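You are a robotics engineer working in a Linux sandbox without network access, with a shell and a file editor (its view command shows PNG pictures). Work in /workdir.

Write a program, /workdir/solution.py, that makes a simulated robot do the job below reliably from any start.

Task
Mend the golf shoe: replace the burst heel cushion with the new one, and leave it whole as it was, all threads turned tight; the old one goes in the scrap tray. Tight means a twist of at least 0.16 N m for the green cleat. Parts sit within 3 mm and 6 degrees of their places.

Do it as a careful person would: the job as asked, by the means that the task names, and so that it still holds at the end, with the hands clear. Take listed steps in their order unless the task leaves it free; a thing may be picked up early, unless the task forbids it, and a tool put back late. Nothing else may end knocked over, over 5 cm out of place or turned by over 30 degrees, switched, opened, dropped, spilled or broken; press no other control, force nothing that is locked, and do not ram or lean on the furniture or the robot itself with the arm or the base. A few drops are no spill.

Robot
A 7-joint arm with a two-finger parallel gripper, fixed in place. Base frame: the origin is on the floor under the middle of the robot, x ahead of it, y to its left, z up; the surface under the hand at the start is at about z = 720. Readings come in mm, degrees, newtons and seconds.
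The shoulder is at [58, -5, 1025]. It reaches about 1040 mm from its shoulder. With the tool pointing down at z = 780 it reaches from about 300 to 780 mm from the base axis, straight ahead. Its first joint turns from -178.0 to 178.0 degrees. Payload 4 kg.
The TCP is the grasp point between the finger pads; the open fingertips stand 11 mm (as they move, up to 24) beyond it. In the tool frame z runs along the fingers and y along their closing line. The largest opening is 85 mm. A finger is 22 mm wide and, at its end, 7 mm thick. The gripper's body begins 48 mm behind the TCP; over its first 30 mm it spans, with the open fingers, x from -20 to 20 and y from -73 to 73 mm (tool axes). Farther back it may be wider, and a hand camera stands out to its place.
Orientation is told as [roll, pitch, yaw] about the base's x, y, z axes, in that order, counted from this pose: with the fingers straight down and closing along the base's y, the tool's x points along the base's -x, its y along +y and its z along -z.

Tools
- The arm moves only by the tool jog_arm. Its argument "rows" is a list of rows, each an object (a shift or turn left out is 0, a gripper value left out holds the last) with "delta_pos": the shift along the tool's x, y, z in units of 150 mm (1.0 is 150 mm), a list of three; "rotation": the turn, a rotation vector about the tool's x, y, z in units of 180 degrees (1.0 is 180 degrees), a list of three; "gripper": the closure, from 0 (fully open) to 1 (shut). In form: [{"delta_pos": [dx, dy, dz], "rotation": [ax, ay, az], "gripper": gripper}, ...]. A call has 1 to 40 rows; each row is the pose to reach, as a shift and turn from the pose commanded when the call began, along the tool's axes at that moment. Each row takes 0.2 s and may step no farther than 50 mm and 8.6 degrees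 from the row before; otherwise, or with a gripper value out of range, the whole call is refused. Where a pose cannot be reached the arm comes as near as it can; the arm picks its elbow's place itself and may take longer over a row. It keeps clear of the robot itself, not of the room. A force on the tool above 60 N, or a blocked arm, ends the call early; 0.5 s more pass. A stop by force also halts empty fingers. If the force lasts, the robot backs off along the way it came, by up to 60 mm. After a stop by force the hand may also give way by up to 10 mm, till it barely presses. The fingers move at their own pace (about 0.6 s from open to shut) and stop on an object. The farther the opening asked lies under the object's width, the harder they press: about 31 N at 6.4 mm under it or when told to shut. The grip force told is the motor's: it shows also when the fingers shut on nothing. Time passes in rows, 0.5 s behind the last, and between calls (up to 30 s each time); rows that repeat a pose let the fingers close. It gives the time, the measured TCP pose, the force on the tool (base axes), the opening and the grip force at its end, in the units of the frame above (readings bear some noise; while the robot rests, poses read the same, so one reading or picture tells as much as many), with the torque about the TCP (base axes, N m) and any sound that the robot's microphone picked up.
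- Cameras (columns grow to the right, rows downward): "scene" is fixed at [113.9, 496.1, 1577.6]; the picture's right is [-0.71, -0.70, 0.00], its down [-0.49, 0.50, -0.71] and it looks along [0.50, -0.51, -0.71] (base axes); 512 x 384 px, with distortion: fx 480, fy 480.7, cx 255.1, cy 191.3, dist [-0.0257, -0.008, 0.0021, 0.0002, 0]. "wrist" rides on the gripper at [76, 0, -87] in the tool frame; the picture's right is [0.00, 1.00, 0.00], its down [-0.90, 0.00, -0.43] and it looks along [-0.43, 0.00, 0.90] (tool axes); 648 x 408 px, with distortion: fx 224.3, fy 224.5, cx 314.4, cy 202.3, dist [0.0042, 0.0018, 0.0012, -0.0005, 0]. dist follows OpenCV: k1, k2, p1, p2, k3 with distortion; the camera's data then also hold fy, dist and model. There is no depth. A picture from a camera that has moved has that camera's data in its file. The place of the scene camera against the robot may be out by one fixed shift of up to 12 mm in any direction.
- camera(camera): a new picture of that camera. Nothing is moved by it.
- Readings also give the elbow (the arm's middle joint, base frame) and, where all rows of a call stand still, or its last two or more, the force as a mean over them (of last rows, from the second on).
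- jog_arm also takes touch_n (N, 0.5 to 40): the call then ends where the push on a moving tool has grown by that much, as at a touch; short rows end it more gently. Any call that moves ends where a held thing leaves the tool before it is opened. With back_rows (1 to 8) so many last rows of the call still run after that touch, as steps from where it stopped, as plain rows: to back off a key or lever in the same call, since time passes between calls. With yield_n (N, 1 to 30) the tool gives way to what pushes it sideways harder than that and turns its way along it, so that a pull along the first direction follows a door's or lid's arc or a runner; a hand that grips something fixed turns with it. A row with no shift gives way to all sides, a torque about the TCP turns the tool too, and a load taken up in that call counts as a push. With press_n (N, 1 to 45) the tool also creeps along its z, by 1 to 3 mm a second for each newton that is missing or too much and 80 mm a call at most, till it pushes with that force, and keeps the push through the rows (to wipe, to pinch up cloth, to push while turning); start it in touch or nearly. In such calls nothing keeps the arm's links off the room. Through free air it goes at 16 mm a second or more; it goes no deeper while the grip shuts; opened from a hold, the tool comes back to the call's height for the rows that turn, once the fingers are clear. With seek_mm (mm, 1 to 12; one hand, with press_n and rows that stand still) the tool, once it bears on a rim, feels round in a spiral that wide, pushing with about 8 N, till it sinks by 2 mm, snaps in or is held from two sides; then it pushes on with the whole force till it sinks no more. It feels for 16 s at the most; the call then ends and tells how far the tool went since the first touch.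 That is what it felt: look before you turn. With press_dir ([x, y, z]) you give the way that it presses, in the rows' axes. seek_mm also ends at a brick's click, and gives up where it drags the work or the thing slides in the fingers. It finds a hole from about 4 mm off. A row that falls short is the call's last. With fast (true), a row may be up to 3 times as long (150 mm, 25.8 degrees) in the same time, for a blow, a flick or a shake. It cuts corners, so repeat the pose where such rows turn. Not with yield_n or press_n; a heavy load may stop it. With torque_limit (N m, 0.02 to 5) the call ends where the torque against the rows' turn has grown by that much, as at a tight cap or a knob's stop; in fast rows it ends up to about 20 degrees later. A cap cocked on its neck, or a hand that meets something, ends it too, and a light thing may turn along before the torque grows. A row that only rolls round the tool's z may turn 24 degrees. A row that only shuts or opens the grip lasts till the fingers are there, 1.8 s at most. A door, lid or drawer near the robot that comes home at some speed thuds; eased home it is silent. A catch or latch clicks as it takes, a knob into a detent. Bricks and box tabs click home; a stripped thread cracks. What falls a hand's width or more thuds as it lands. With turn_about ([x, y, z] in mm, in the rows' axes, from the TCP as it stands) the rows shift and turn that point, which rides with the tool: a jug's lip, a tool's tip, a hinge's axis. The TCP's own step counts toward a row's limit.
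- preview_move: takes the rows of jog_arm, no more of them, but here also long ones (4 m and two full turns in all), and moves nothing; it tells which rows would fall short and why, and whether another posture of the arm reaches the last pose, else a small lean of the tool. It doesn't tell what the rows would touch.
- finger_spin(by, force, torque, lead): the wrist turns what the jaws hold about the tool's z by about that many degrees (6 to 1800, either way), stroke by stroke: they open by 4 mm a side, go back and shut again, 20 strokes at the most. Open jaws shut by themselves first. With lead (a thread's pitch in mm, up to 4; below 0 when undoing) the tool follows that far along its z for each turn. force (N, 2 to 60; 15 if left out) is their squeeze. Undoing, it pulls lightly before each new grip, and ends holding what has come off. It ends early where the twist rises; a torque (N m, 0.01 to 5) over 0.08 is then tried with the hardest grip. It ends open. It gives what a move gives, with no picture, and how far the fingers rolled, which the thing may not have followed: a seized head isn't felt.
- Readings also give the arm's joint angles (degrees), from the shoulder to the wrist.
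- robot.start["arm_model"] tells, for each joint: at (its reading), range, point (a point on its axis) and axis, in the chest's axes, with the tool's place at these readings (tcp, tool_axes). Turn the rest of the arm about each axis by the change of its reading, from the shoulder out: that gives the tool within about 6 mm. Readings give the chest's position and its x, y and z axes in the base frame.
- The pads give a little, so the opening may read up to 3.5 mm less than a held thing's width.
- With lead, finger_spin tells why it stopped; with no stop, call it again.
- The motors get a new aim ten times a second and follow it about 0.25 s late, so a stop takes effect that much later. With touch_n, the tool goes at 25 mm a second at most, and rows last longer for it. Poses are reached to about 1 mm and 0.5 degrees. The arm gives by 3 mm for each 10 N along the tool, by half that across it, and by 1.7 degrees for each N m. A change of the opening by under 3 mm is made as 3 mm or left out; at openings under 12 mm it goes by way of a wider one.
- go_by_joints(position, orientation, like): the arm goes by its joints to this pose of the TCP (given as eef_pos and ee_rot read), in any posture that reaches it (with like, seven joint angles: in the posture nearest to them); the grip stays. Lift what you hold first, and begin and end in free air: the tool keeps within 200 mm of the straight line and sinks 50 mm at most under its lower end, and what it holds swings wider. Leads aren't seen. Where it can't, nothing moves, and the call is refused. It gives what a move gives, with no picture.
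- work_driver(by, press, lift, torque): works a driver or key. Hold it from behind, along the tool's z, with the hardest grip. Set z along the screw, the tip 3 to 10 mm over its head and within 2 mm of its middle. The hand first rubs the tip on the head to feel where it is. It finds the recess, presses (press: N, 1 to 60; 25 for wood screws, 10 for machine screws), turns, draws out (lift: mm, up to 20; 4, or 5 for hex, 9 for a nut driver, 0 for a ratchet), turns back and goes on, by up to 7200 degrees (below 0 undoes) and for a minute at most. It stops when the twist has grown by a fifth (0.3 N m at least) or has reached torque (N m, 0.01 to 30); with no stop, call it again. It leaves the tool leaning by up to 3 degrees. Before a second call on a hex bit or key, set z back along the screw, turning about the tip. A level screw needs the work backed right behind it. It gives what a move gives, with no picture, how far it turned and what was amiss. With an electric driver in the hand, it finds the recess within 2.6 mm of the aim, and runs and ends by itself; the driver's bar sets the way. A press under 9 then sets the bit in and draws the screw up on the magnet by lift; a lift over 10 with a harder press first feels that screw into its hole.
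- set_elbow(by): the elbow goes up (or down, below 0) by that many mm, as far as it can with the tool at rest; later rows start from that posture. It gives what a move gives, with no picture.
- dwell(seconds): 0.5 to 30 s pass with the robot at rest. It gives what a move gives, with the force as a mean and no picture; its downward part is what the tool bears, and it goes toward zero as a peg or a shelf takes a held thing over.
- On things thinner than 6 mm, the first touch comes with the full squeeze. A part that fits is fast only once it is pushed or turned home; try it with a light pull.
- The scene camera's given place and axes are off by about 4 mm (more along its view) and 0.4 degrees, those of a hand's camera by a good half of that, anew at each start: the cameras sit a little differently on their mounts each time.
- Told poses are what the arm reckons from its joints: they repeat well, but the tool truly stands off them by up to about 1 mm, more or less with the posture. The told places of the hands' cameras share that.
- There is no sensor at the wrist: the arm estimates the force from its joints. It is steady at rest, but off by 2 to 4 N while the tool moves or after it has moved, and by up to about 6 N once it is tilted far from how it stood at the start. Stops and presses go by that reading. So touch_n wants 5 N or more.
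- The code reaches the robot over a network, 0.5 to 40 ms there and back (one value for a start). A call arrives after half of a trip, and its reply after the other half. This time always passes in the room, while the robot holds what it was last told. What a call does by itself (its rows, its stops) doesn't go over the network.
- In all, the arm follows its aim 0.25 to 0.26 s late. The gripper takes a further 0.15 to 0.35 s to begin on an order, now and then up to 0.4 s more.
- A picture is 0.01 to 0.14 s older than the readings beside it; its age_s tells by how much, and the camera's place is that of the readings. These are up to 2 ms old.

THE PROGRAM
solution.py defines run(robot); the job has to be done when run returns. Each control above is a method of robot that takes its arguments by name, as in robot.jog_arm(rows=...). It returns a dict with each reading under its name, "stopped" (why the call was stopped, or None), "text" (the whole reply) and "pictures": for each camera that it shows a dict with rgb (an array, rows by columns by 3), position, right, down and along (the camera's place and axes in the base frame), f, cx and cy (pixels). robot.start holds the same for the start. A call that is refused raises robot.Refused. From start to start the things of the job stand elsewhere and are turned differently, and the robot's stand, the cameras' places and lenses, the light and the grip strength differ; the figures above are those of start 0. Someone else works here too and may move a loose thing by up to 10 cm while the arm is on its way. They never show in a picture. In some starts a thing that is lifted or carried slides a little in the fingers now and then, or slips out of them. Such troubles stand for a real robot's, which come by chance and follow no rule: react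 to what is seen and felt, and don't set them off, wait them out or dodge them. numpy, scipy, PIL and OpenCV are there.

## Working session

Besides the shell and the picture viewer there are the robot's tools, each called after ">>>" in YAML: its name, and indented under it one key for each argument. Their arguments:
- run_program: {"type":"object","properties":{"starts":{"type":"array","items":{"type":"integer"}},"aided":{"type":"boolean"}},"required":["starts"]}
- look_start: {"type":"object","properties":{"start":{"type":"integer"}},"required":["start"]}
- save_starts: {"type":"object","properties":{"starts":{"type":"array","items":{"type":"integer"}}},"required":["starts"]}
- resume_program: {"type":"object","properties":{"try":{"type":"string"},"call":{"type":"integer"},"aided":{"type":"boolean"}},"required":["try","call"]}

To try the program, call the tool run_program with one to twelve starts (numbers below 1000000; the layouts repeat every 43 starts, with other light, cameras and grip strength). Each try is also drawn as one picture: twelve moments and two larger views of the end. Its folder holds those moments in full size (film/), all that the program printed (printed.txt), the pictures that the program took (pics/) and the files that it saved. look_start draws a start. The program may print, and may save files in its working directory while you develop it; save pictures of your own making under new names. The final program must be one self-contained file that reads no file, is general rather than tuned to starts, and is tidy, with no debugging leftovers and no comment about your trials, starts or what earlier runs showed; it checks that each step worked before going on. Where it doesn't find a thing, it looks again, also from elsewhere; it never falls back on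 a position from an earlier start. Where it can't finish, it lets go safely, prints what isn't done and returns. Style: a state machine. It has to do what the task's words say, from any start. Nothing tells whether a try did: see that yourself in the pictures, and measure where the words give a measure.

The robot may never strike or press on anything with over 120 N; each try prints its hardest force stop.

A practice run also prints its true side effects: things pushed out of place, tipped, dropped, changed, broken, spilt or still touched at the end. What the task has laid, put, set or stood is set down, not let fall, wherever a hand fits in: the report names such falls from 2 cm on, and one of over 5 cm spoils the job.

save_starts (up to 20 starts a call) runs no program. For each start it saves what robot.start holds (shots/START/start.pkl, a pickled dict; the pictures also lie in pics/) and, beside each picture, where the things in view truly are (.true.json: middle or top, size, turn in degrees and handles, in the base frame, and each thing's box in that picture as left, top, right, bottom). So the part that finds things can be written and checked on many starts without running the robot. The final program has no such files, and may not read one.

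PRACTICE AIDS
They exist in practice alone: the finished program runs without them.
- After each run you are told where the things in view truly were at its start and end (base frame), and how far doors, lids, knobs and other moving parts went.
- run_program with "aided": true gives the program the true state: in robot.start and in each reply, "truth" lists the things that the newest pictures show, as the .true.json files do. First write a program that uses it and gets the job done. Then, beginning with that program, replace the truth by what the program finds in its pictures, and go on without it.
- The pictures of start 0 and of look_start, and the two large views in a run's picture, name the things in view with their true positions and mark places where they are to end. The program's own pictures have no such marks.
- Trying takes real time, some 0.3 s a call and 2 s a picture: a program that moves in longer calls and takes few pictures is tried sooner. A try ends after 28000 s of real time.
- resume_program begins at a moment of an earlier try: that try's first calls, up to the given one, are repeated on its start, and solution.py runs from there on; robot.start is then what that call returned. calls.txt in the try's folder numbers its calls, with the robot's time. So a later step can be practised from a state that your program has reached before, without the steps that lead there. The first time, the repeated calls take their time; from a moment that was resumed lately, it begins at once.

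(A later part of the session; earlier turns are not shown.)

```bash
cd /workdir; cat src/e_job.py
```

```text
# ---------------------------------------------------------------- the job

WORKTOP = 720.0             # about where the table is; the true heights are measured
TRAVEL = 105.0              # the TCP's height over the heel seat on its way about
THREAD_PITCH = 1.25
TIGHT = 0.28                # N m, safely over the 0.16 that is asked
TRIES = 8                   # passes through any one state for one task


class Lost(Exception):
    """The thing that was held has left the fingers."""


@dataclass
class Thing:
    name: str
    kind: Kind
    home: np.ndarray = None     # its place in the shoe's frame
    pose: np.ndarray = None     # where it was last seen or set down
    parking: float = 0.0        # where along the shoe it is best set aside


Task = namedtuple("Task", "action thing")


class Job:
    """Each state is a method that does one step, checks it and names the next state."""

    def __init__(self, robot):
        self.robot, self.arm = robot, Arm(robot)
        pocket = pose((0, 0, POCKET_FLOOR))
        self.cleats = [Thing("the rear heel cleat", CLEAT, pose(CLEAT_SEATS[0]), parking=-130),
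                       Thing("the front heel cleat", CLEAT, pose(CLEAT_SEATS[1]), parking=-80)]
        self.heel = Thing("the heel's three layers", HEEL, pose(), parking=20)
        self.old = Thing("the burst cushion", OLD_CUSHION, pocket, parking=160)
        self.new = Thing("the new cushion", NEW_CUSHION, pocket, parking=160)
        self.tray = Thing("the scrap tray", TRAY)
        self.tasks = ([Task("unscrew", cleat) for cleat in self.cleats]
                      + [Task("lift off", self.heel), Task("scrap", self.old), Task("fit", self.new), Task("fit", self.heel)]
                      + [Task(action, cleat) for action in ("fit", "tighten") for cleat in reversed(self.cleats)])
        self.shoe = None            # the shoe's pose
        self.landmarks = None       # the edges of the shoe that stay in sight all along
        self.board_view = None      # the latest picture of the board beside the shoe
        self.in_hand = None         # the held thing's pose in the tool's frame
        self.passes = Counter()

    @property
    def thing(self):
        return self.tasks[0].thing

    def run(self):
        state = self.find_shoe
        try:
            while state:
                self.passes[state.__name__] += 1
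                if self.passes[state.__name__] > TRIES:
                    raise Trouble(f"no headway at '{state.__name__}'")
                try:
                    state = state()
                except Lost:
                    state = self.recover
        except (Trouble, self.robot.Refused) as trouble:
            self.give_up(trouble)

    # ------------------------------------------------------------ getting about

    def over(self, position, turn=0.0):
        """The upright hand at a place in the shoe's frame, with the camera on the toe's side."""
        return hand_pose(apply(self.shoe, position), heading(self.shoe) + 180 + turn)

    def go(self, goal, pace=45.0, opening=None):
        """Move through free air."""
        stopped = self.arm.move(goal, pace, opening)
        self.check_hold()
        if stopped:
            raise Trouble(f"the arm was stopped: {stopped}")

    def check_hold(self):
        if self.in_hand is not None and not self.holds(self.thing.kind):
            raise Lost

    def holds(self, kind):
        return self.arm.squeeze > 10 and abs(self.arm.width - kind.width) < 5

    def rise(self):
        gap = self.shoe[2, 3] + TRAVEL - self.arm.aim[2, 3]
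        if gap > 12:
            self.go(raised(self.arm.aim, gap), 35)

    def travel(self, goal, opening=None):
        """Go up, across and down to a pose."""
        self.rise()
        gap = max(self.shoe[2, 3] + TRAVEL - goal[2, 3], 0)
        self.go(raised(goal, gap), opening=opening)
        if gap:
            self.go(goal, 30)

    def feel_down(self, goal, pace=3.0, force=6.0):
        """Sink toward a pose until something is touched.  Gives how far short that was."""
        self.arm.move(goal, pace, touch_n=force)
        self.check_hold()
        return self.arm.tool[2, 3] - goal[2, 3]

    def feel_top(self, thing, margin=5.0):
        """Touch a thing in its place with the shut fingers.  Gives how much too high it stands."""
        touch = self.over(apply(thing.home, [0, 0, thing.kind.height + fingertip(0)]))
        self.go(raised(touch, 30), opening=0)
        self.go(raised(touch, margin + 2), 20)
        error = self.feel_down(raised(touch, -margin), pace=2) - margin
        self.go(raised(touch, 30))
        return error

    def vantage(self, point, height, yaw):
        """The hand's pose from which the camera has a good view of a point."""
        back = 76 - (height + 87) * 0.25
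        tool = hand_pose(np.asarray(point) + [0, 0, height], yaw) @ pose((-back, 0, 0))
        outward = pose(yaw=self.arm.middle_yaw(tool[:3, 3]))[:3, 0]
        return pose(outward * max(25 - self.arm.slack(tool), 0) * 1.2) @ tool

    def on_shoe(self, frame):
        return frame[2, 3] > self.shoe[2, 3] - 40

    def board(self, x, y, yaw=0.0):
        return self.shoe @ pose((x, y, BOARD_LEVEL), yaw)

    def obstacles(self, ignore):
        """What stands on the board, as upright capsules: (frame, from x, to x, radius, height)."""
        capsules = [(self.board(0, 0), -8, 142, 46, 37 - BOARD_LEVEL)]
        capsules += [(self.board(0, y), -5, 135, 36, 14) for y in (-30, 30)]
        for thing in [*self.cleats, self.heel, self.old, self.new, self.tray]:
            if thing.pose is not None and not self.on_shoe(thing.pose) and all(thing is not other for other in ignore):
                capsules.append((thing.pose, *thing.kind.span, thing.kind.height))
        return capsules

    def clearance(self, spheres, ignore):
        """The least distance of these spheres (base frame) from the things around."""
        least = math.inf
        for frame, start, end, radius, height in self.obstacles(ignore):
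            x, y, z = apply(inverse(frame), spheres[:, :3]).T
            side = np.hypot(x - np.clip(x, start, end), y) - radius
            gaps = np.where(z > height, np.hypot(np.maximum(side, 0), z - height), side)
            least = min(least, (gaps - spheres[:, 3]).min())
        return least

    def awkwardness(self, tool, opening, ignore):
        """How much a pose near the board suffers from tight room or the arm's limits."""
        spheres = hand_spheres(opening)
        spheres[:, :3] = apply(tool, spheres[:, :3])
        beyond_board = (apply(inverse(self.shoe), spheres[:, :3])[:, 1] + spheres[:, 3]).max() - 150
        return (12 * max(12 - self.clearance(spheres, ignore), 0) + 2 * max(beyond_board, 0)
                + 10 * max(18 - self.arm.slack(tool), 0) + 3 * max(abs(self.arm.roll(tool)) - 135, 0))

    # ------------------------------------------------------------ looking

    def watch_shoe(self, view):
        """Bring the shoe's pose up to date from a picture taken above it."""
        fit = refine(self.landmarks, [view], self.shoe, [1, 1, 0, 0, 0, 0.03], reaches=(3, 2, 1.5, 1.5))
        if fit.support < 0.6:
            starts = search(self.landmarks, view, self.shoe, 130, np.arange(-40, 41, 1.5), 1.5)
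            fits = [refine(self.landmarks, [view], start, [4, 4, 0, 0, 0, 3]) for start in starts]
            fit = max(fits, key=lambda fit: fit.support * fit.seen, default=fit)
        if fit.support < 0.6 or fit.seen < 0.3:
            return False
        for thing in [*self.cleats, self.heel, self.old, self.new]:
            if thing.pose is not None and self.on_shoe(thing.pose):
                thing.pose = fit.pose @ inverse(self.shoe) @ thing.pose
        self.shoe = fit.pose
        return True

    def visit_shoe(self, opening=None):
        """Go above the shoe and see how it stands."""
        for position in ((50, 0, TRAVEL), (50, 0, TRAVEL), (90, 0, TRAVEL + 70), (50, 0, TRAVEL)):
            goal = self.over(position)
            self.travel(goal, opening)
            view = self.arm.look()
            if self.watch_shoe(view) and position[2] == TRAVEL and apart(goal, self.over(position)) < 10:
                return view
        raise Trouble("the shoe is not to be seen where it stood")

    def survey(self, thing):
        """Look for a thing where it last was, then all over the shoe and the board."""
        places = [(260, -20), (60, -90), (-200, -30), (60, 0), (400, -40), (60, -230), (60, 110)]
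        points = [self.board(x, y)[:3, 3] for x, y in places]
        if thing.pose is not None:
            points.insert(0, np.r_[thing.pose[:2, 3], points[0][2]])
        for point, turn in itertools.chain(zip(points, itertools.repeat(0)), zip(points, itertools.repeat(90))):
            self.travel(self.vantage(point, TRAVEL - BOARD_LEVEL + 10, heading(self.shoe) + 180 + turn))
            view = self.arm.look()
            fit = spot(thing.kind, [view], pose(point), 260)
            if fit is None and thing is not self.tray:
                fit = self.spot_on_shoe(thing, view)
            if fit and apply(inverse(self.shoe), fit.pose[:3, 3])[1] < 170:
                thing.pose = fit.pose
                return
        raise Trouble(f"{thing.name} is not to be found")

    def spot_on_shoe(self, thing, view):
        home = self.shoe @ thing.home
        fits = [spot(thing.kind, [view], raised(home, height), 30, loose=True) for height in (0, 12, 24)]
        return max(filter(None, fits), key=lambda fit: fit.support, default=None)

    def feel_hold(self):
        """Measure how the held thing lies between the fingers."""
        kind, view = self.thing.kind, self.arm.look()
        outline, known = kind.held or kind.outline, self.arm.tool @ self.in_hand
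        spread = [3, 1, 2, 0.7, 4, 3] if kind is HEEL else [3, 0.1, 0.7, 0.1, 1, 10 if kind is CLEAT else 0.1]
        starts = [self.arm.tool @ pose((shift, 0, 0)) @ self.in_hand for shift in (0, -4, 4)]
        if kind is CLEAT:
            starts = search(outline, view, known, 6, np.arange(0, 45, 4), 0.6, 1)
        fits = [refine(outline, [view], start, spread, reaches=(6, 4, 3, 2, 2, 1.5)) for start in starts]
        fit = max(fits, key=lambda fit: fit.support, default=None)
        if fit is None or fit.support < 0.45:
            return False
        self.in_hand = self.squared(inverse(self.arm.tool) @ fit.pose)
        return True

    def squared(self, in_hand):
        """Of the poses in the hand that look alike, the one whose front faces the camera."""
        if self.thing.kind is CLEAT:
            return in_hand @ pose(yaw=-heading(DOWN @ in_hand @ pose(yaw=180)))
        return in_hand if in_hand[0, 0] > -0.5 or self.thing.kind.period > 180 else in_hand @ pose(yaw=180)

    # ------------------------------------------------------------ states: the shoe

    def find_shoe(self):
        height = WORKTOP + 10 - BOARD_LEVEL
        start = self.robot.start["pictures"]
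        hints = [find_cleat_pattern(View(start[name], camera_pose(start[name])), height) for name in start]
        points = [hint[:3, 3] for hint in hints if hint is not None and self.passes["find_shoe"] == 1]
        points += [apply(pose(yaw=yaw), [600, 0, height]) for yaw in (0, -35, 35, -70, 70)]
        for point in points:
            self.arm.swing(self.vantage([*point[:2], height], 220, self.arm.middle_yaw(point) + 60))
            self.shoe = find_cleat_pattern(self.arm.look(), height)
            if self.shoe is not None:
                return self.measure_shoe
        raise Trouble("the shoe is not to be found")

    def measure_shoe(self):
        """Calibrate the camera on the cleats from several sides, and feel the shoe's height."""
        arm, views, sightings = self.arm, [], []
        for x, y, height, turn in ((60, 0, 125, 180), (20, 0, 150, 100), (120, -40, 115, 70), (75, 0, 115, 0)):
            self.go(self.vantage(apply(self.shoe, [x, y, 0]), height, heading(self.shoe) + 180 + turn))
            views.append(arm.look())
            sightings.append(sight_cleats(views[-1], self.shoe, range(5), 14))
            if sum(map(len, sightings)) < 3 * len(views):
                return self.find_shoe
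            _, self.shoe, _ = bundle(views, sightings, self.shoe, np.array([0.01] * 6 + [50] * 4))
        spread = np.array([3, 3, 3, 0.2, 0.2, 0.2, 50, 50, 50, 50])
        _, self.shoe, miss = bundle(views, sightings, self.shoe, spread)
        if miss > 0.5:
            return self.find_shoe

        error = self.feel_top(self.heel, 10)
        if abs(error) > 9:
            return self.find_shoe
        self.shoe[2, 3] += error
        spread[8] = 0.01
        offset, self.shoe, _ = bundle(views, sightings, self.shoe, spread)
        arm.mount = arm.mount @ offset

        self.landmarks = WAIST.where(WAIST.points[:, 0] > 52)
        for number in (2, 3, 4):
            phase = next(heading(found[number]) for found in sightings[::-1] if number in found) - heading(self.shoe)
            self.landmarks += CLEAT.outline.moved(pose(CLEAT_SEATS[number], phase))
        for thing in [*self.cleats, self.heel, self.old]:
            thing.pose = self.shoe @ thing.home
        return self.begin_task

    # ------------------------------------------------------------ states: tasks

    def begin_task(self):
        action = self.tasks[0].action
        if action == "fit":
            return self.locate if self.thing.pose is None else self.grasp
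        self.board_view = self.visit_shoe(85)
        return {"unscrew": self.unscrew, "tighten": self.screw_on}.get(action, self.grasp)

    def end_task(self):
        self.tasks.pop(0)
        self.passes.clear()
        return self.begin_task if self.tasks else self.finish

    def reach_cleat(self, lift):
        """Put the open fingers round a cleat on its stud.  Gives the hand's pose, or None."""
        seat = self.thing.home[:3, 3]
        grip = self.over(seat + [0, 0, lift + CLEAT.tips + fingertip(CLEAT.width)])
        self.go(raised(grip, 22), opening=CLEAT.opening)
        if self.feel_down(grip, pace=5) < 2 and self.is_at(raised(self.shoe @ self.thing.home, lift)):
            return grip
        self.rise()
        return None

    def is_at(self, frame):
        """Whether a new picture shows the thing at this pose."""
        fit = spot(self.thing.kind, [self.arm.look()], frame, 4, loose=True)
        return fit is not None and apart(fit.pose, frame) < 4

    def unscrew(self):
        arm = self.arm
        if self.reach_cleat(0) is None:
            return self.begin_task
        for _ in range(4):
            if "come off" in str(arm.spin(by=-1800, lead=-THREAD_PITCH, torque=0.6)["stopped"]):
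                break
        else:
            raise Trouble(f"{self.thing.name} does not come off")
        self.in_hand = DOWN @ pose((0, 0, -CLEAT.tips - fingertip(CLEAT.width)), 180)
        self.go(raised(arm.aim, 25), 6)
        return self.park

    def locate(self):
        self.survey(self.thing)
        return self.grasp

    def recover(self):
        """Find again what has slipped from the fingers."""
        self.thing.pose, self.in_hand = self.arm.tool @ self.in_hand, None
        self.arm.grip(self.thing.kind.opening)
        self.rise()
        if apart(self.thing.pose, self.shoe) < 80:
            fit = self.spot_on_shoe(self.thing, self.visit_shoe(85))
            if fit:
                self.thing.pose = fit.pose
                return self.grasp
        return self.locate

    def plan_grip(self):
        """The hand's pose that takes the thing where it lies."""
        thing, kind = self.thing, self.thing.kind
        base = pose(apply(thing.pose, [kind.grip_x, 0, 0]), heading(thing.pose))
        floor = base[2, 3] + 1.5
        options = []
        for turn, lean in itertools.product(kind.turns, (0,) if self.on_shoe(base) else range(-40, 41, 10)):
            pivot = max(base[2, 3] + kind.tips + 6,
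                        floor + 6 * math.cos(math.radians(lean)) + 11 * math.sin(math.radians(abs(lean))))
            tool = hand_pose([*base[:2, 3], pivot], heading(base) + turn, lean) @ pose((0, 0, 6 - fingertip(kind.width)))
            cost = abs(lean) + 0.05 * abs(wrap(hand_yaw(tool) - heading(self.shoe) - 180))
            cost += 40 * (not self.is_square(self.squared(inverse(tool) @ thing.pose)))
            if not self.on_shoe(base):
                cost += self.awkwardness(tool, kind.opening, [thing])
            options.append((cost, tool))
        cost, tool = min(options, key=lambda option: option[0])
        if cost > 260:
            raise Trouble(f"there is no room to grip {thing.name}")
        return tool

    @staticmethod
    def is_square(in_hand):
        """Whether a thing is held upright, with its front toward the camera."""
        return in_hand[0, 0] > 0.9 and slant(in_hand) < 7

    def examine(self):
        """Measure the thing's pose from just above it, from two sides unless it lies flat."""
        arm, thing = self.arm, self.thing
        views = [arm.look()]
        fit = spot(thing.kind, views, level(thing.pose), 25)
        if fit is None or fit.support < 0.75 or slant(thing.pose) > 1:
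            hover = arm.aim
            self.go(hover @ pose((35, 35, -25)))
            views.insert(0, arm.look())
            self.go(hover)
            fit = spot(thing.kind, views, thing.pose if fit is None else fit.pose, 25, loose=True)
        if fit:
            thing.pose = fit.pose
        return fit is not None

    def grasp(self):
        arm, thing, kind = self.arm, self.thing, self.thing.kind
        loose = self.on_shoe(thing.pose)
        grip = self.plan_grip()
        (self.go if loose and apart(arm.aim, grip) < 90 else self.travel)(raised(grip, 45), opening=kind.opening)
        for _ in range(3):
            if not self.examine():
                return self.locate
            last, grip = grip, self.plan_grip()
            step = untwist(inverse(last) @ grip)
            if np.linalg.norm(step[3:]) < 25 and np.linalg.norm(step[:3]) < 10:
                break
            self.travel(raised(grip, 45))
        self.go(raised(grip, kind.height + 4), 20)
        if self.feel_down(grip, pace=5) > 2.5 or not self.is_at(thing.pose):
            self.go(raised(arm.aim, 30))
            return self.locate
        arm.grip(0)
        if not self.holds(kind):
            arm.grip(kind.opening)
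            return self.locate
        self.in_hand = self.squared(inverse(arm.tool) @ thing.pose)
        if kind is not HEEL:
            self.in_hand[1, 3] = 0
        self.go(raised(arm.aim, 42), 6 if loose else 15)
        action = self.tasks[0].action
        if action == "scrap":
            return self.scrap
        crosswise = kind.period == 180 and arm.width > kind.width + 1.1
        if crosswise and self.in_hand[0, 0] > 0.5:
            self.in_hand = self.squared(self.in_hand @ pose(yaw=90))
        return self.insert if action == "fit" and self.is_square(self.in_hand) else self.park

    def is_bare(self, frames, kind):
        """For each pose: is the board free round a thing that would lie there?"""
        start, end, radius = kind.span
        x, y = np.meshgrid(np.arange(start - radius - 12, end + radius + 13, 4), np.arange(-radius - 12, radius + 13, 4))
        patch = np.c_[x.ravel(), y.ravel(), np.zeros(x.size)]
        points = np.array([apply(frame, patch) for frame in frames])
        seen = self.board_view.sees(points)
        colours = np.log(self.board_view.sample(self.board_view.pixels(points)).clip(0) + 10)
        colours -= np.median(colours[seen], axis=0)
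        shade = colours.mean(axis=-1)
        plain = (np.abs(colours - shade[..., None]).max(axis=-1) < 0.09) & (np.abs(shade) < 0.55)
        return (plain | ~seen).mean(axis=1) - 0.2 * (~seen).mean(axis=1)

    def plan_parking(self):
        """Where the held thing is best set down, and the hand's pose for it."""
        thing, kind = self.thing, self.thing.kind
        places = [(x, y) for y in (-130, -145) for x in range(-200, 261, 10)]
        bare = self.is_bare([self.board(x, y) for x, y in places], kind)
        start, end, radius = kind.span
        body = np.array([(x, 0, 0) for x in np.linspace(start, end, 5)])
        options = []
        for ((x, y), free), yaw in itertools.product(zip(places, bare), range(0, 360, int(max(kind.period, 180)))):
            place = self.board(x, y, yaw)
            tool = place @ inverse(self.in_hand)
            room = self.clearance(np.c_[apply(place, body), np.full(5, radius)], [thing])
            cost = 0.1 * abs(x - thing.parking) + 0.3 * abs(y + 130) + 600 * (1 - free) + 10 * max(22 - room, 0)
            options.append((cost + 0.01 * yaw + self.awkwardness(tool, kind.opening, [thing]), place, tool))
        return min(options, key=lambda option: option[0])[1:]

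    def release(self):
        """Let the held thing go and draw the hand clear of it."""
        self.thing.pose, self.in_hand = self.arm.tool @ self.in_hand, None
        self.arm.grip(self.thing.kind.opening)
        self.go(raised(self.arm.aim, 45), 20)

    def park(self):
        self.rise()
        self.feel_hold()
        place, tool = self.plan_parking()
        self.travel(raised(tool, 30))
        self.go(raised(tool, 10), 20)
        if self.feel_down(raised(tool, -10)) > 16:
            self.board_view = self.visit_shoe()
            return self.park
        self.release()
        self.thing.pose = place
        return self.grasp if self.tasks[0].action == "fit" else self.end_task

    def scrap(self):
        arm = self.arm
        self.tray.pose = self.board(-230, 20) if self.tray.pose is None else self.tray.pose
        self.survey(self.tray)
        options = []
        for turn, lean in itertools.product(range(0, 360, 15), range(0, 46, 5)):
            middle = apply(self.tray.pose, [0, 0, TRAY_FLOOR + 8 + 18 * math.sin(math.radians(lean))])
            tool = hand_pose(middle, heading(self.tray.pose) + turn, -lean) @ pose(-apply(self.in_hand, [0, 0, 8]))
            cost = lean + 0.03 * abs(wrap(hand_yaw(tool) - hand_yaw(arm.aim)))
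            options.append((cost + self.awkwardness(tool, self.old.kind.opening, [self.old, self.tray]), tool))
        tool = min(options, key=lambda option: option[0])[1]
        self.travel(raised(tool, 40))
        self.feel_down(raised(tool, 6), pace=5)
        fit = refine(TRAY.outline, [arm.look()], self.tray.pose, [3, 3, 0, 0, 0, 3], reaches=(10, 6, 4, 3, 2))
        if fit.support < 0.4 or apart(fit.pose, self.tray.pose) > 10 or self.feel_down(raised(tool, -8)) > 14:
            return self.scrap
        self.release()
        return self.check_scrap

    def check_scrap(self):
        self.survey(self.tray)
        view = self.arm.look()
        pixels, _ = view.blobs(is_brown, least=40)
        if len(pixels):
            spots = apply(inverse(self.tray.pose), view.on_level(pixels, self.tray.pose[2, 3] + 18))
            if np.all(np.abs(spots[:, :2]) < [42, 32], axis=1).any():
                self.old.pose = None
                return self.end_task
        return self.locate

    def insert(self):
        """Put the held thing in its place on the shoe."""
        arm, thing, kind = self.arm, self.thing, self.thing.kind
        self.visit_shoe()
        if not self.feel_hold() or not self.is_square(self.in_hand):
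            return self.park
        self.go(raised(self.shoe @ thing.home @ inverse(self.in_hand), STUD_TIP + 12 - thing.home[2, 3]))
        if not self.feel_hold() or not self.is_square(self.in_hand):
            return self.park
        seated = self.shoe @ thing.home @ inverse(self.in_hand)
        self.go(raised(seated, kind.entry + 5), 10)
        short = self.feel_down(raised(seated, -2), pace=2.5, force=8) - 2
        if short > kind.rest + 1.5:
            arm.follow([arm.aim] * 2, press_n=10, seek_mm=3)
            self.check_hold()
            short = self.feel_down(raised(seated, -2), pace=2.5, force=8) - 2
        if abs(short - kind.rest) > 2.5:
            self.go(raised(seated, kind.entry + 10), 5)
            return self.insert
        self.release()
        return self.screw_on if kind is CLEAT else self.check_seat

    def screw_on(self):
        grip = self.reach_cleat(2)
        if grip is None:
            return self.locate
        for _ in range(4):
            if "torque" in str(self.arm.spin(by=900, lead=THREAD_PITCH, torque=TIGHT)["stopped"]):
                self.go(raised(self.arm.aim, 25), 15)
                return self.check_seat
            self.go(grip)
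        raise Trouble(f"{self.thing.name} does not come tight")

    def check_seat(self):
        thing = self.thing
        if abs(self.feel_top(thing)) < 1.2:
            thing.pose = self.shoe @ thing.home
            return self.end_task
        return self.locate

    def finish(self):
        self.visit_shoe(85)
        print("The shoe is mended.")

    def give_up(self, trouble):
        print(f"Stopped: {trouble}.")
        for action, thing in self.tasks:
            print(f"Not done: {action} {thing.name}.")


def run(robot):
    Job(robot).run()
```

```bash
cd /workdir; cat dev/build.py dev/hooks.py dev/V.py dev/lg.sh; cat dev/x3.py; nproc
```

```text
"""build.py [final] | [stop=EXPR] [resume=RUN:CALL[:STATE]] [extra=FILE]"""
import sys,glob,pickle,base64,zlib
src=''.join(open(f).read() for f in sorted(glob.glob('/workdir/src/[a-z]_*.py')))
a=dict(x.split('=',1) if '=' in x else (x,'') for x in sys.argv[1:])
if 'final' not in a:
    res=''; call=0
    if 'resume' in a:
        run,call,*st=a['resume'].split(':'); call=int(call); ck=pickle.load(open(f'/workdir/runs/{run}/ck.pkl','rb'))
        d=[v for k,v in ck.items() if k[0]==call][-1] if not st or (call,st[0]) not in ck else ck[call,st[0]]
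        if st: d['state']=st[0]
        d['arm_model']=pickle.load(open('/workdir/shots/0/start.pkl','rb'))['arm_model']; res=base64.b64encode(zlib.compress(pickle.dumps(d))).decode(); print('resume at',d['state'],d['ntasks'])
    src+=f"\n_CALL={call}\n_RESUME={res!r}\n_STOP={a.get('stop','')!r}\n_EXTRA={(open(a['extra']).read() if 'extra' in a else '')!r}\n"+open('/workdir/dev/hooks.py').read()
open('/workdir/solution.py','w').write(src); compile(src,'s','exec'); print(len(src.split('\n')),'lines')


# ======== development hooks ========
import pickle as _pk, base64 as _b64, time as _tm, zlib as _zl
np.set_printoptions(precision=2,suppress=True,linewidth=220)
_T0=_tm.time()
class _Spy:
    def __init__(s,r): s.r=r; s.start=r.start; s.Refused=r.Refused; s.n=_CALL; s.truth=r.start.get('truth'); s.log=open('log.txt','w'); s.clock=0
    def say(s,*a):
        print(*a,file=s.log); s.log.flush()
    def __getattr__(s,name):
        def call(**kw):
            s.n+=1
            try: rep=getattr(s.r,name)(**kw)
            except s.r.Refused as e:
                s.say(s.n,name,'REFUSED',e,str(kw)[:300]); raise
            if rep.get('truth'): s.truth=rep['truth']
            if 'eef_pos' in rep:
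                s.clock=rep['clock']
                o={k:v for k,v in kw.items() if k not in('rows','like','position','orientation')}
                extra=[l for l in rep['text'].split('\n') if not l.startswith(('clock','eef_pos','ee_rot','wrist_force','ft_torque','width','gripper_force','joint','elbow','chest','mean force','stopped')) and l.strip()]
                st=str(rep['stopped'] or '').replace('the force on the tool changed by as much as was asked; the commanded pose now lies on the row\'s line, as far along as the tool got','TOUCH')
                s.say(s.n,f"{rep['clock']:.0f}s",name[:3],len(kw.get('rows',[])),o or '',np.array(rep['eef_pos']),np.array(rep['ee_rot']),'F',np.array(rep['wrist_force']),'w',rep['width'],rep['gripper_force'],'q37',round(rep['joint angles'][2]),round(rep['joint angles'][6]),st,*extra)
            return rep
        return call
_META={}
def _look(self,_f=Arm.look):
    v=_f(self); _META[self.robot.n]=dict(tool=v.tool,camera=v.camera,width=v.width,truth=self.robot.truth,shoe=getattr(_JOB,'shoe',None),in_hand=_JOB.in_hand); _pk.dump(_META,open('meta.pkl','wb')); self.robot.say(self.robot.n,'picture'); return v
Arm.look=_look
def _rel(job,fr): return untwist(inverse(job.shoe)@fr)
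def _wrapfn(name,fmt):
    f=globals()[name]
    def g(*a,**k):
        r=f(*a,**k); t=fmt(r,*a,**k)
        if t: _JOB.robot.say('     ',name,t)
        return r
    globals()[name]=g
_wrapfn('spot',lambda r,kind,view,around,radius,loose=False: None if radius==14 else f"r{radius} n{len(view)} "+('None' if r is None else f"{_rel(_JOB,r.pose)} sup {r.support:.2f} seen {r.seen:.2f}"))
_wrapfn('bundle',lambda r,v,s,*a: f"{[len(x) for x in s]} {untwist(r[0])} shoe {r[1][:3,3]} {heading(r[1]):.2f} miss {r[2]:.2f}")
def _wrapm(name,fmt):
    f=getattr(Job,name)
    def g(self,*a,**k):
        r=f(self,*a,**k); self.robot.say('     ',name,fmt(self,r)); return r
    setattr(Job,name,g)
_wrapm('watch_shoe',lambda j,r:f"{r} {j.shoe[:3,3]} {heading(j.shoe):.2f}")
_wrapm('feel_hold',lambda j,r:f"{r} {untwist(DOWN@j.in_hand@pose(yaw=180))}")
_wrapm('feel_top',lambda j,r:f'{r:.2f}')
_STATES=[n for n in 'find_shoe measure_shoe begin_task end_task unscrew locate recover grasp park scrap check_scrap insert check_seat screw_on tighten finish inspect split nudge'.split() if hasattr(Job,n)]
_SEQ=[]
def _dump(job,name):
    things={k:(v.pose if isinstance(v,Thing) else None) for k,v in vars(job).items() if isinstance(v,Thing)}
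    return dict(state=name,call=job.robot.n,mount=job.arm.mount,aim=job.arm.aim,shoe=job.shoe,landmarks=job.landmarks and job.landmarks.fields(),in_hand=job.in_hand,ntasks=len(job.tasks),things=things,cleats=[c.pose for c in job.cleats])
_CK={}
def _state(name):
    f=getattr(Job,name)
    def g(self):
        what=self.thing.name if self.tasks else ''
        self.robot.say(f"== {name} {what} (call {self.robot.n}, real {_tm.time()-_T0:.0f})")
        if name not in('end_task','begin_task'): _SEQ.append(name[:3] if name in('grasp','park','insert','unscrew') else name)
        if name=='end_task': _SEQ.append('|')
        _CK[self.robot.n,name]=_dump(self,name); _pk.dump(_CK,open('ck.pkl','wb'))
        if name in('check_seat','finish','recover','check_scrap','locate') and self.robot.truth:
            for t in self.robot.truth:
                if 'centre' in t and self.shoe is not None and t['name'] not in('leaflet','golf shoe board'): self.robot.say('        T',t['name'],apply(inverse(self.shoe),t['centre']).round(1),t['yaw'],t['tilt'])
        if _STOP and eval(_STOP,dict(name=name,n=len(self.tasks))): return None
        return f(self)
    g.__name__=name; setattr(Job,name,g)
for _n in _STATES: _state(_n)
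def run(robot):
    global _JOB
    spy=_Spy(robot)
    if _RESUME:
        d=_pk.loads(_zl.decompress(_b64.b64decode(_RESUME))); st=dict(robot.dwell(seconds=0.5)); spy.n+=1
        st['pictures']=robot.camera(camera='wrist')['pictures']; spy.n+=1; st['arm_model']=d['arm_model']; spy.start=st
        _JOB=job=Job(spy); job.arm.mount=d['mount']; job.arm.aim=d['aim']; job.shoe=d['shoe']; job.landmarks=Outline(*d['landmarks']); job.in_hand=d['in_hand']
        job.tasks=job.tasks[len(job.tasks)-d['ntasks']:]
        for k,v in d['things'].items(): getattr(job,k).pose=v
        for c,p in zip(job.cleats,d['cleats']): c.pose=p
        job.board_view=job.arm.look(); job.find_shoe=getattr(job,d['state'])
    else: _JOB=job=Job(spy)
    if _EXTRA: exec(_EXTRA,globals())
    try: job.run()
    except Exception:
        import traceback; spy.say(traceback.format_exc()); print(traceback.format_exc()[-600:])
    print(' '.join(_SEQ),f'real {_tm.time()-_T0:.0f}')
import pickle,sys,glob
for _f in sorted(glob.glob('/workdir/src/[a-z]_*.py')):
    exec(compile(open(_f).read(),_f,'exec'))
np.set_printoptions(precision=2,suppress=True,linewidth=200)
NOM=np.eye(4); NOM[:3,:3]=Rotation.from_matrix([[0,-.9025,-.4307],[1,0,0],[0,-.4307,.9025]]).as_matrix(); NOM[:3,3]=[75.8,0,-87.5]
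def lv(f,mount=NOM,width=None):
    p=pickle.load(open(f,'rb')); T=np.eye(4); T[:3,:3]=p['R']; T[:3,3]=p['p']
    v=View(p,T@mount,T,width if width is not None else p.get('width') or 85); v.raw=p['rgb']; v.truth=p.get('truth'); v.name=f
    return v
def draw(v,items,sc=3,crop=None,mask=False):
    im=cv2.resize(v.raw,None,fx=sc,fy=sc,interpolation=cv2.INTER_CUBIC)
    if mask:
        u,w=np.meshgrid(np.arange(0,648,3),np.arange(0,408,3)); px=np.c_[u.ravel(),w.ravel()]
        s=v.sees(v.on_level(px,v.tool[2,3]-100))
        for q in px[~s]: cv2.circle(im,(int((q[0]+.5)*sc),int((q[1]+.5)*sc)),1,(255,0,255),-1)
    for o,fr in items:
        pts,ac,px,c=find_edges(v,o,fr,1.5)
        for q,e,k in zip(v.pixels(apply(fr,pts)),px,c):
            cv2.circle(im,tuple(int(t) for t in (q+.5)*sc),1,(255,0,0) if k<=5 or np.linalg.norm(q-e)>.8 else (0,255,255),-1)
    if crop: im=im[int(crop[1]*sc):int(crop[3]*sc),int(crop[0]*sc):int(crop[2]*sc)]
    im=np.ascontiguousarray(im); cv2.putText(im,'/'.join(v.name.split('/')[-2:]),(4,14),0,.5,(255,0,0))
    return im
def sheet(ims,cols,out='/tmp/a.png'):
    h=max(i.shape[0] for i in ims); w=max(i.shape[1] for i in ims)
    ims=[cv2.copyMakeBorder(i,0,h-i.shape[0],0,w-i.shape[1],0) for i in ims]
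    while len(ims)%cols: ims.append(np.zeros_like(ims[0]))
    cv2.imwrite(out,np.vstack([np.hstack(ims[i:i+cols]) for i in range(0,len(ims),cols)])[:,:,::-1])
import json,os
_M={}
def rv(run,call):
    if run not in _M: _M[run]=pickle.load(open(f'/workdir/runs/{run}/meta.pkl','rb'))
    m=_M[run][call]; fs=[f for f in sorted(glob.glob(f'/workdir/runs/{run}/pics/*_wrist.png')) if '/000_' not in f]; ks=sorted(_M[run]); base=fs[len(fs)-len(ks)+ks.index(call)][:-4]
    p=json.load(open(base+'.json')); p['rgb']=cv2.imread(base+'.png')[:,:,::-1].copy()
    v=View(p,m['camera'],m['tool'],m['width']); v.raw=p['rgb']; v.name=f'{run}/{call}'; v.meta=m; v.shoe=m['shoe']; v.truth=m['truth']
    return v
def calls(run):
    if run not in _M: _M[run]=pickle.load(open(f'/workdir/runs/{run}/meta.pkl','rb'))
    return sorted(_M[run])
def rel(v,fr): return untwist(inverse(v.shoe)@fr)
#!/bin/bash
# lg.sh run from to : compact log
awk -v a=$2 -v b=$3 '{ if ($1 ~ /^[0-9]+$/) n=$1; if (n>=a && n<=b) print }' /workdir/runs/$1/log.txt | grep -v -E "^ +T (golf shoe|scrap tray|green cleat \[1[15])" | sed -e 's/  */ /g; s/\[ /[/g; s/ \]/]/g; s/q37 -\?[0-9]* //; s/stopped in row/row/' | cut -c1-${4:-330}
def _exp():
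    job=_JOB; arm=job.arm; data=[]
    def yaw():
        job.robot.truth=job.robot.r.camera(camera='scene').get('truth') if 0 else job.robot.truth
        arm.look(); c=apply(job.shoe,[157,-2,21]); t=min([t for t in job.robot.truth if t['name']=='green cleat'],key=lambda t:np.linalg.norm(np.array(t['centre'])-c)); return t['yaw']
    grip=job.over((157.1,-1.8,14.4+CLEAT.tips+fingertip(CLEAT.width)))
    job.travel(raised(grip,25),opening=36); job.feel_down(grip,pace=5); arm.settle(grip)
    arm.grip(0)
    for steps in ([-1.5]*10+[-3]*8,[3]*22,[-3]*22,[3]*22):
        for d in steps:
            row={'rotation':[0,0,d/180]}
            r=arm.read(job.robot.jog_arm(rows=[row,row]))
            data.append((d,r['ee_rot'][2],r['ft_torque'][2],r['width'],yaw()))
    _pk.dump(data,open('tq.pkl','wb'))
_JOB.begin_task=_exp
2
```

View /workdir/start0/pics/000_scene.png

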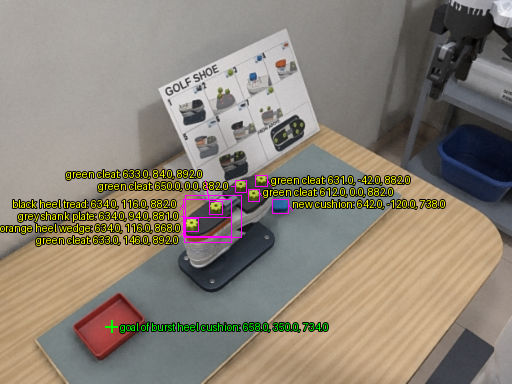

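```bash
cd /workdir; ls runs | tail -30; ls runs/016_start5 runs/016_start5/film; cat runs/016_start5/printed.txt; grep "^==" runs/016_start5/log.txt
```

```text
010_start1
010_start13
010_start3
010_start5
010_start7
011_start0
012_start0
012_start1
012_start3
012_start5
013_start1
014_start0
014_start1
014_start5
015_start1
015_start3
015_start5
015_start7
016_start0
016_start10
016_start14
016_start17
016_start2
016_start24
016_start26
016_start3
016_start31
016_start36
016_start5
016_start9
runs/016_start5:
calls.txt
ck.pkl
film
film.png
log.txt
meta.pkl
pics
printed.txt
solution.py

runs/016_start5/film:
00_0s.png
01_16s.png
02_87s.png
03_135s.png
04_207s.png
05_269s.png
06_298s.png
07_350s.png
08_389s.png
09_511s.png
10_614s.png
11_709s.png
The shoe is mended.
find_shoe measure_shoe uns par | uns par | gra par | gra scrap check_scrap | locate gra par gra ins check_seat | gra ins check_seat | gra ins screw_on check_seat | gra ins screw_on check_seat | screw_on check_seat | screw_on check_seat | finish real 1660
== find_shoe the rear heel cleat (call 0, real 0)
== measure_shoe the rear heel cleat (call 2, real 9)
== begin_task the rear heel cleat (call 14, real 41)
== unscrew the rear heel cleat (call 17, real 47)
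== park the rear heel cleat (call 23, real 356)
== end_task the rear heel cleat (call 32, real 387)
== begin_task the front heel cleat (call 32, real 387)
== unscrew the front heel cleat (call 36, real 392)
== park the front heel cleat (call 42, real 717)
== end_task the front heel cleat (call 51, real 744)
== begin_task the heel's three layers (call 51, real 744)
== grasp the heel's three layers (call 55, real 750)
== park the heel's three layers (call 62, real 771)
== end_task the heel's three layers (call 70, real 801)
== begin_task the burst cushion (call 70, real 801)
== grasp the burst cushion (call 74, real 807)
== scrap the burst cushion (call 81, real 822)
== check_scrap the burst cushion (call 91, real 845)
== end_task the burst cushion (call 95, real 848)
== begin_task the new cushion (call 95, real 848)
== locate the new cushion (call 95, real 848)
== grasp the new cushion (call 97, real 853)
== park the new cushion (call 105, real 869)
== grasp the new cushion (call 113, real 890)
== insert the new cushion (call 122, real 906)
== check_seat the new cushion (call 133, real 925)
== end_task the new cushion (call 137, real 934)
== begin_task the heel's three layers (call 137, real 934)
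== grasp the heel's three layers (call 137, real 934)
== insert the heel's three layers (call 146, real 951)
== check_seat the heel's three layers (call 157, real 986)
== end_task the heel's three layers (call 161, real 995)
== begin_task the front heel cleat (call 161, real 995)
== grasp the front heel cleat (call 161, real 995)
== insert the front heel cleat (call 170, real 1007)
== screw_on the front heel cleat (call 181, real 1028)
== check_seat the front heel cleat (call 188, real 1278)
== end_task the front heel cleat (call 192, real 1286)
== begin_task the rear heel cleat (call 192, real 1286)
== grasp the rear heel cleat (call 192, real 1286)
== insert the rear heel cleat (call 201, real 1296)
== screw_on the rear heel cleat (call 214, real 1364)
== check_seat the rear heel cleat (call 221, real 1566)
== end_task the rear heel cleat (call 225, real 1575)
== begin_task the front heel cleat (call 225, real 1575)
== screw_on the front heel cleat (call 229, real 1578)
== check_seat the front heel cleat (call 234, real 1611)
== end_task the front heel cleat (call 238, real 1617)
== begin_task the rear heel cleat (call 238, real 1617)
== screw_on the rear heel cleat (call 242, real 1621)
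== check_seat the rear heel cleat (call 247, real 1650)
== end_task the rear heel cleat (call 251, real 1657)
== finish  (call 251, real 1657)
```

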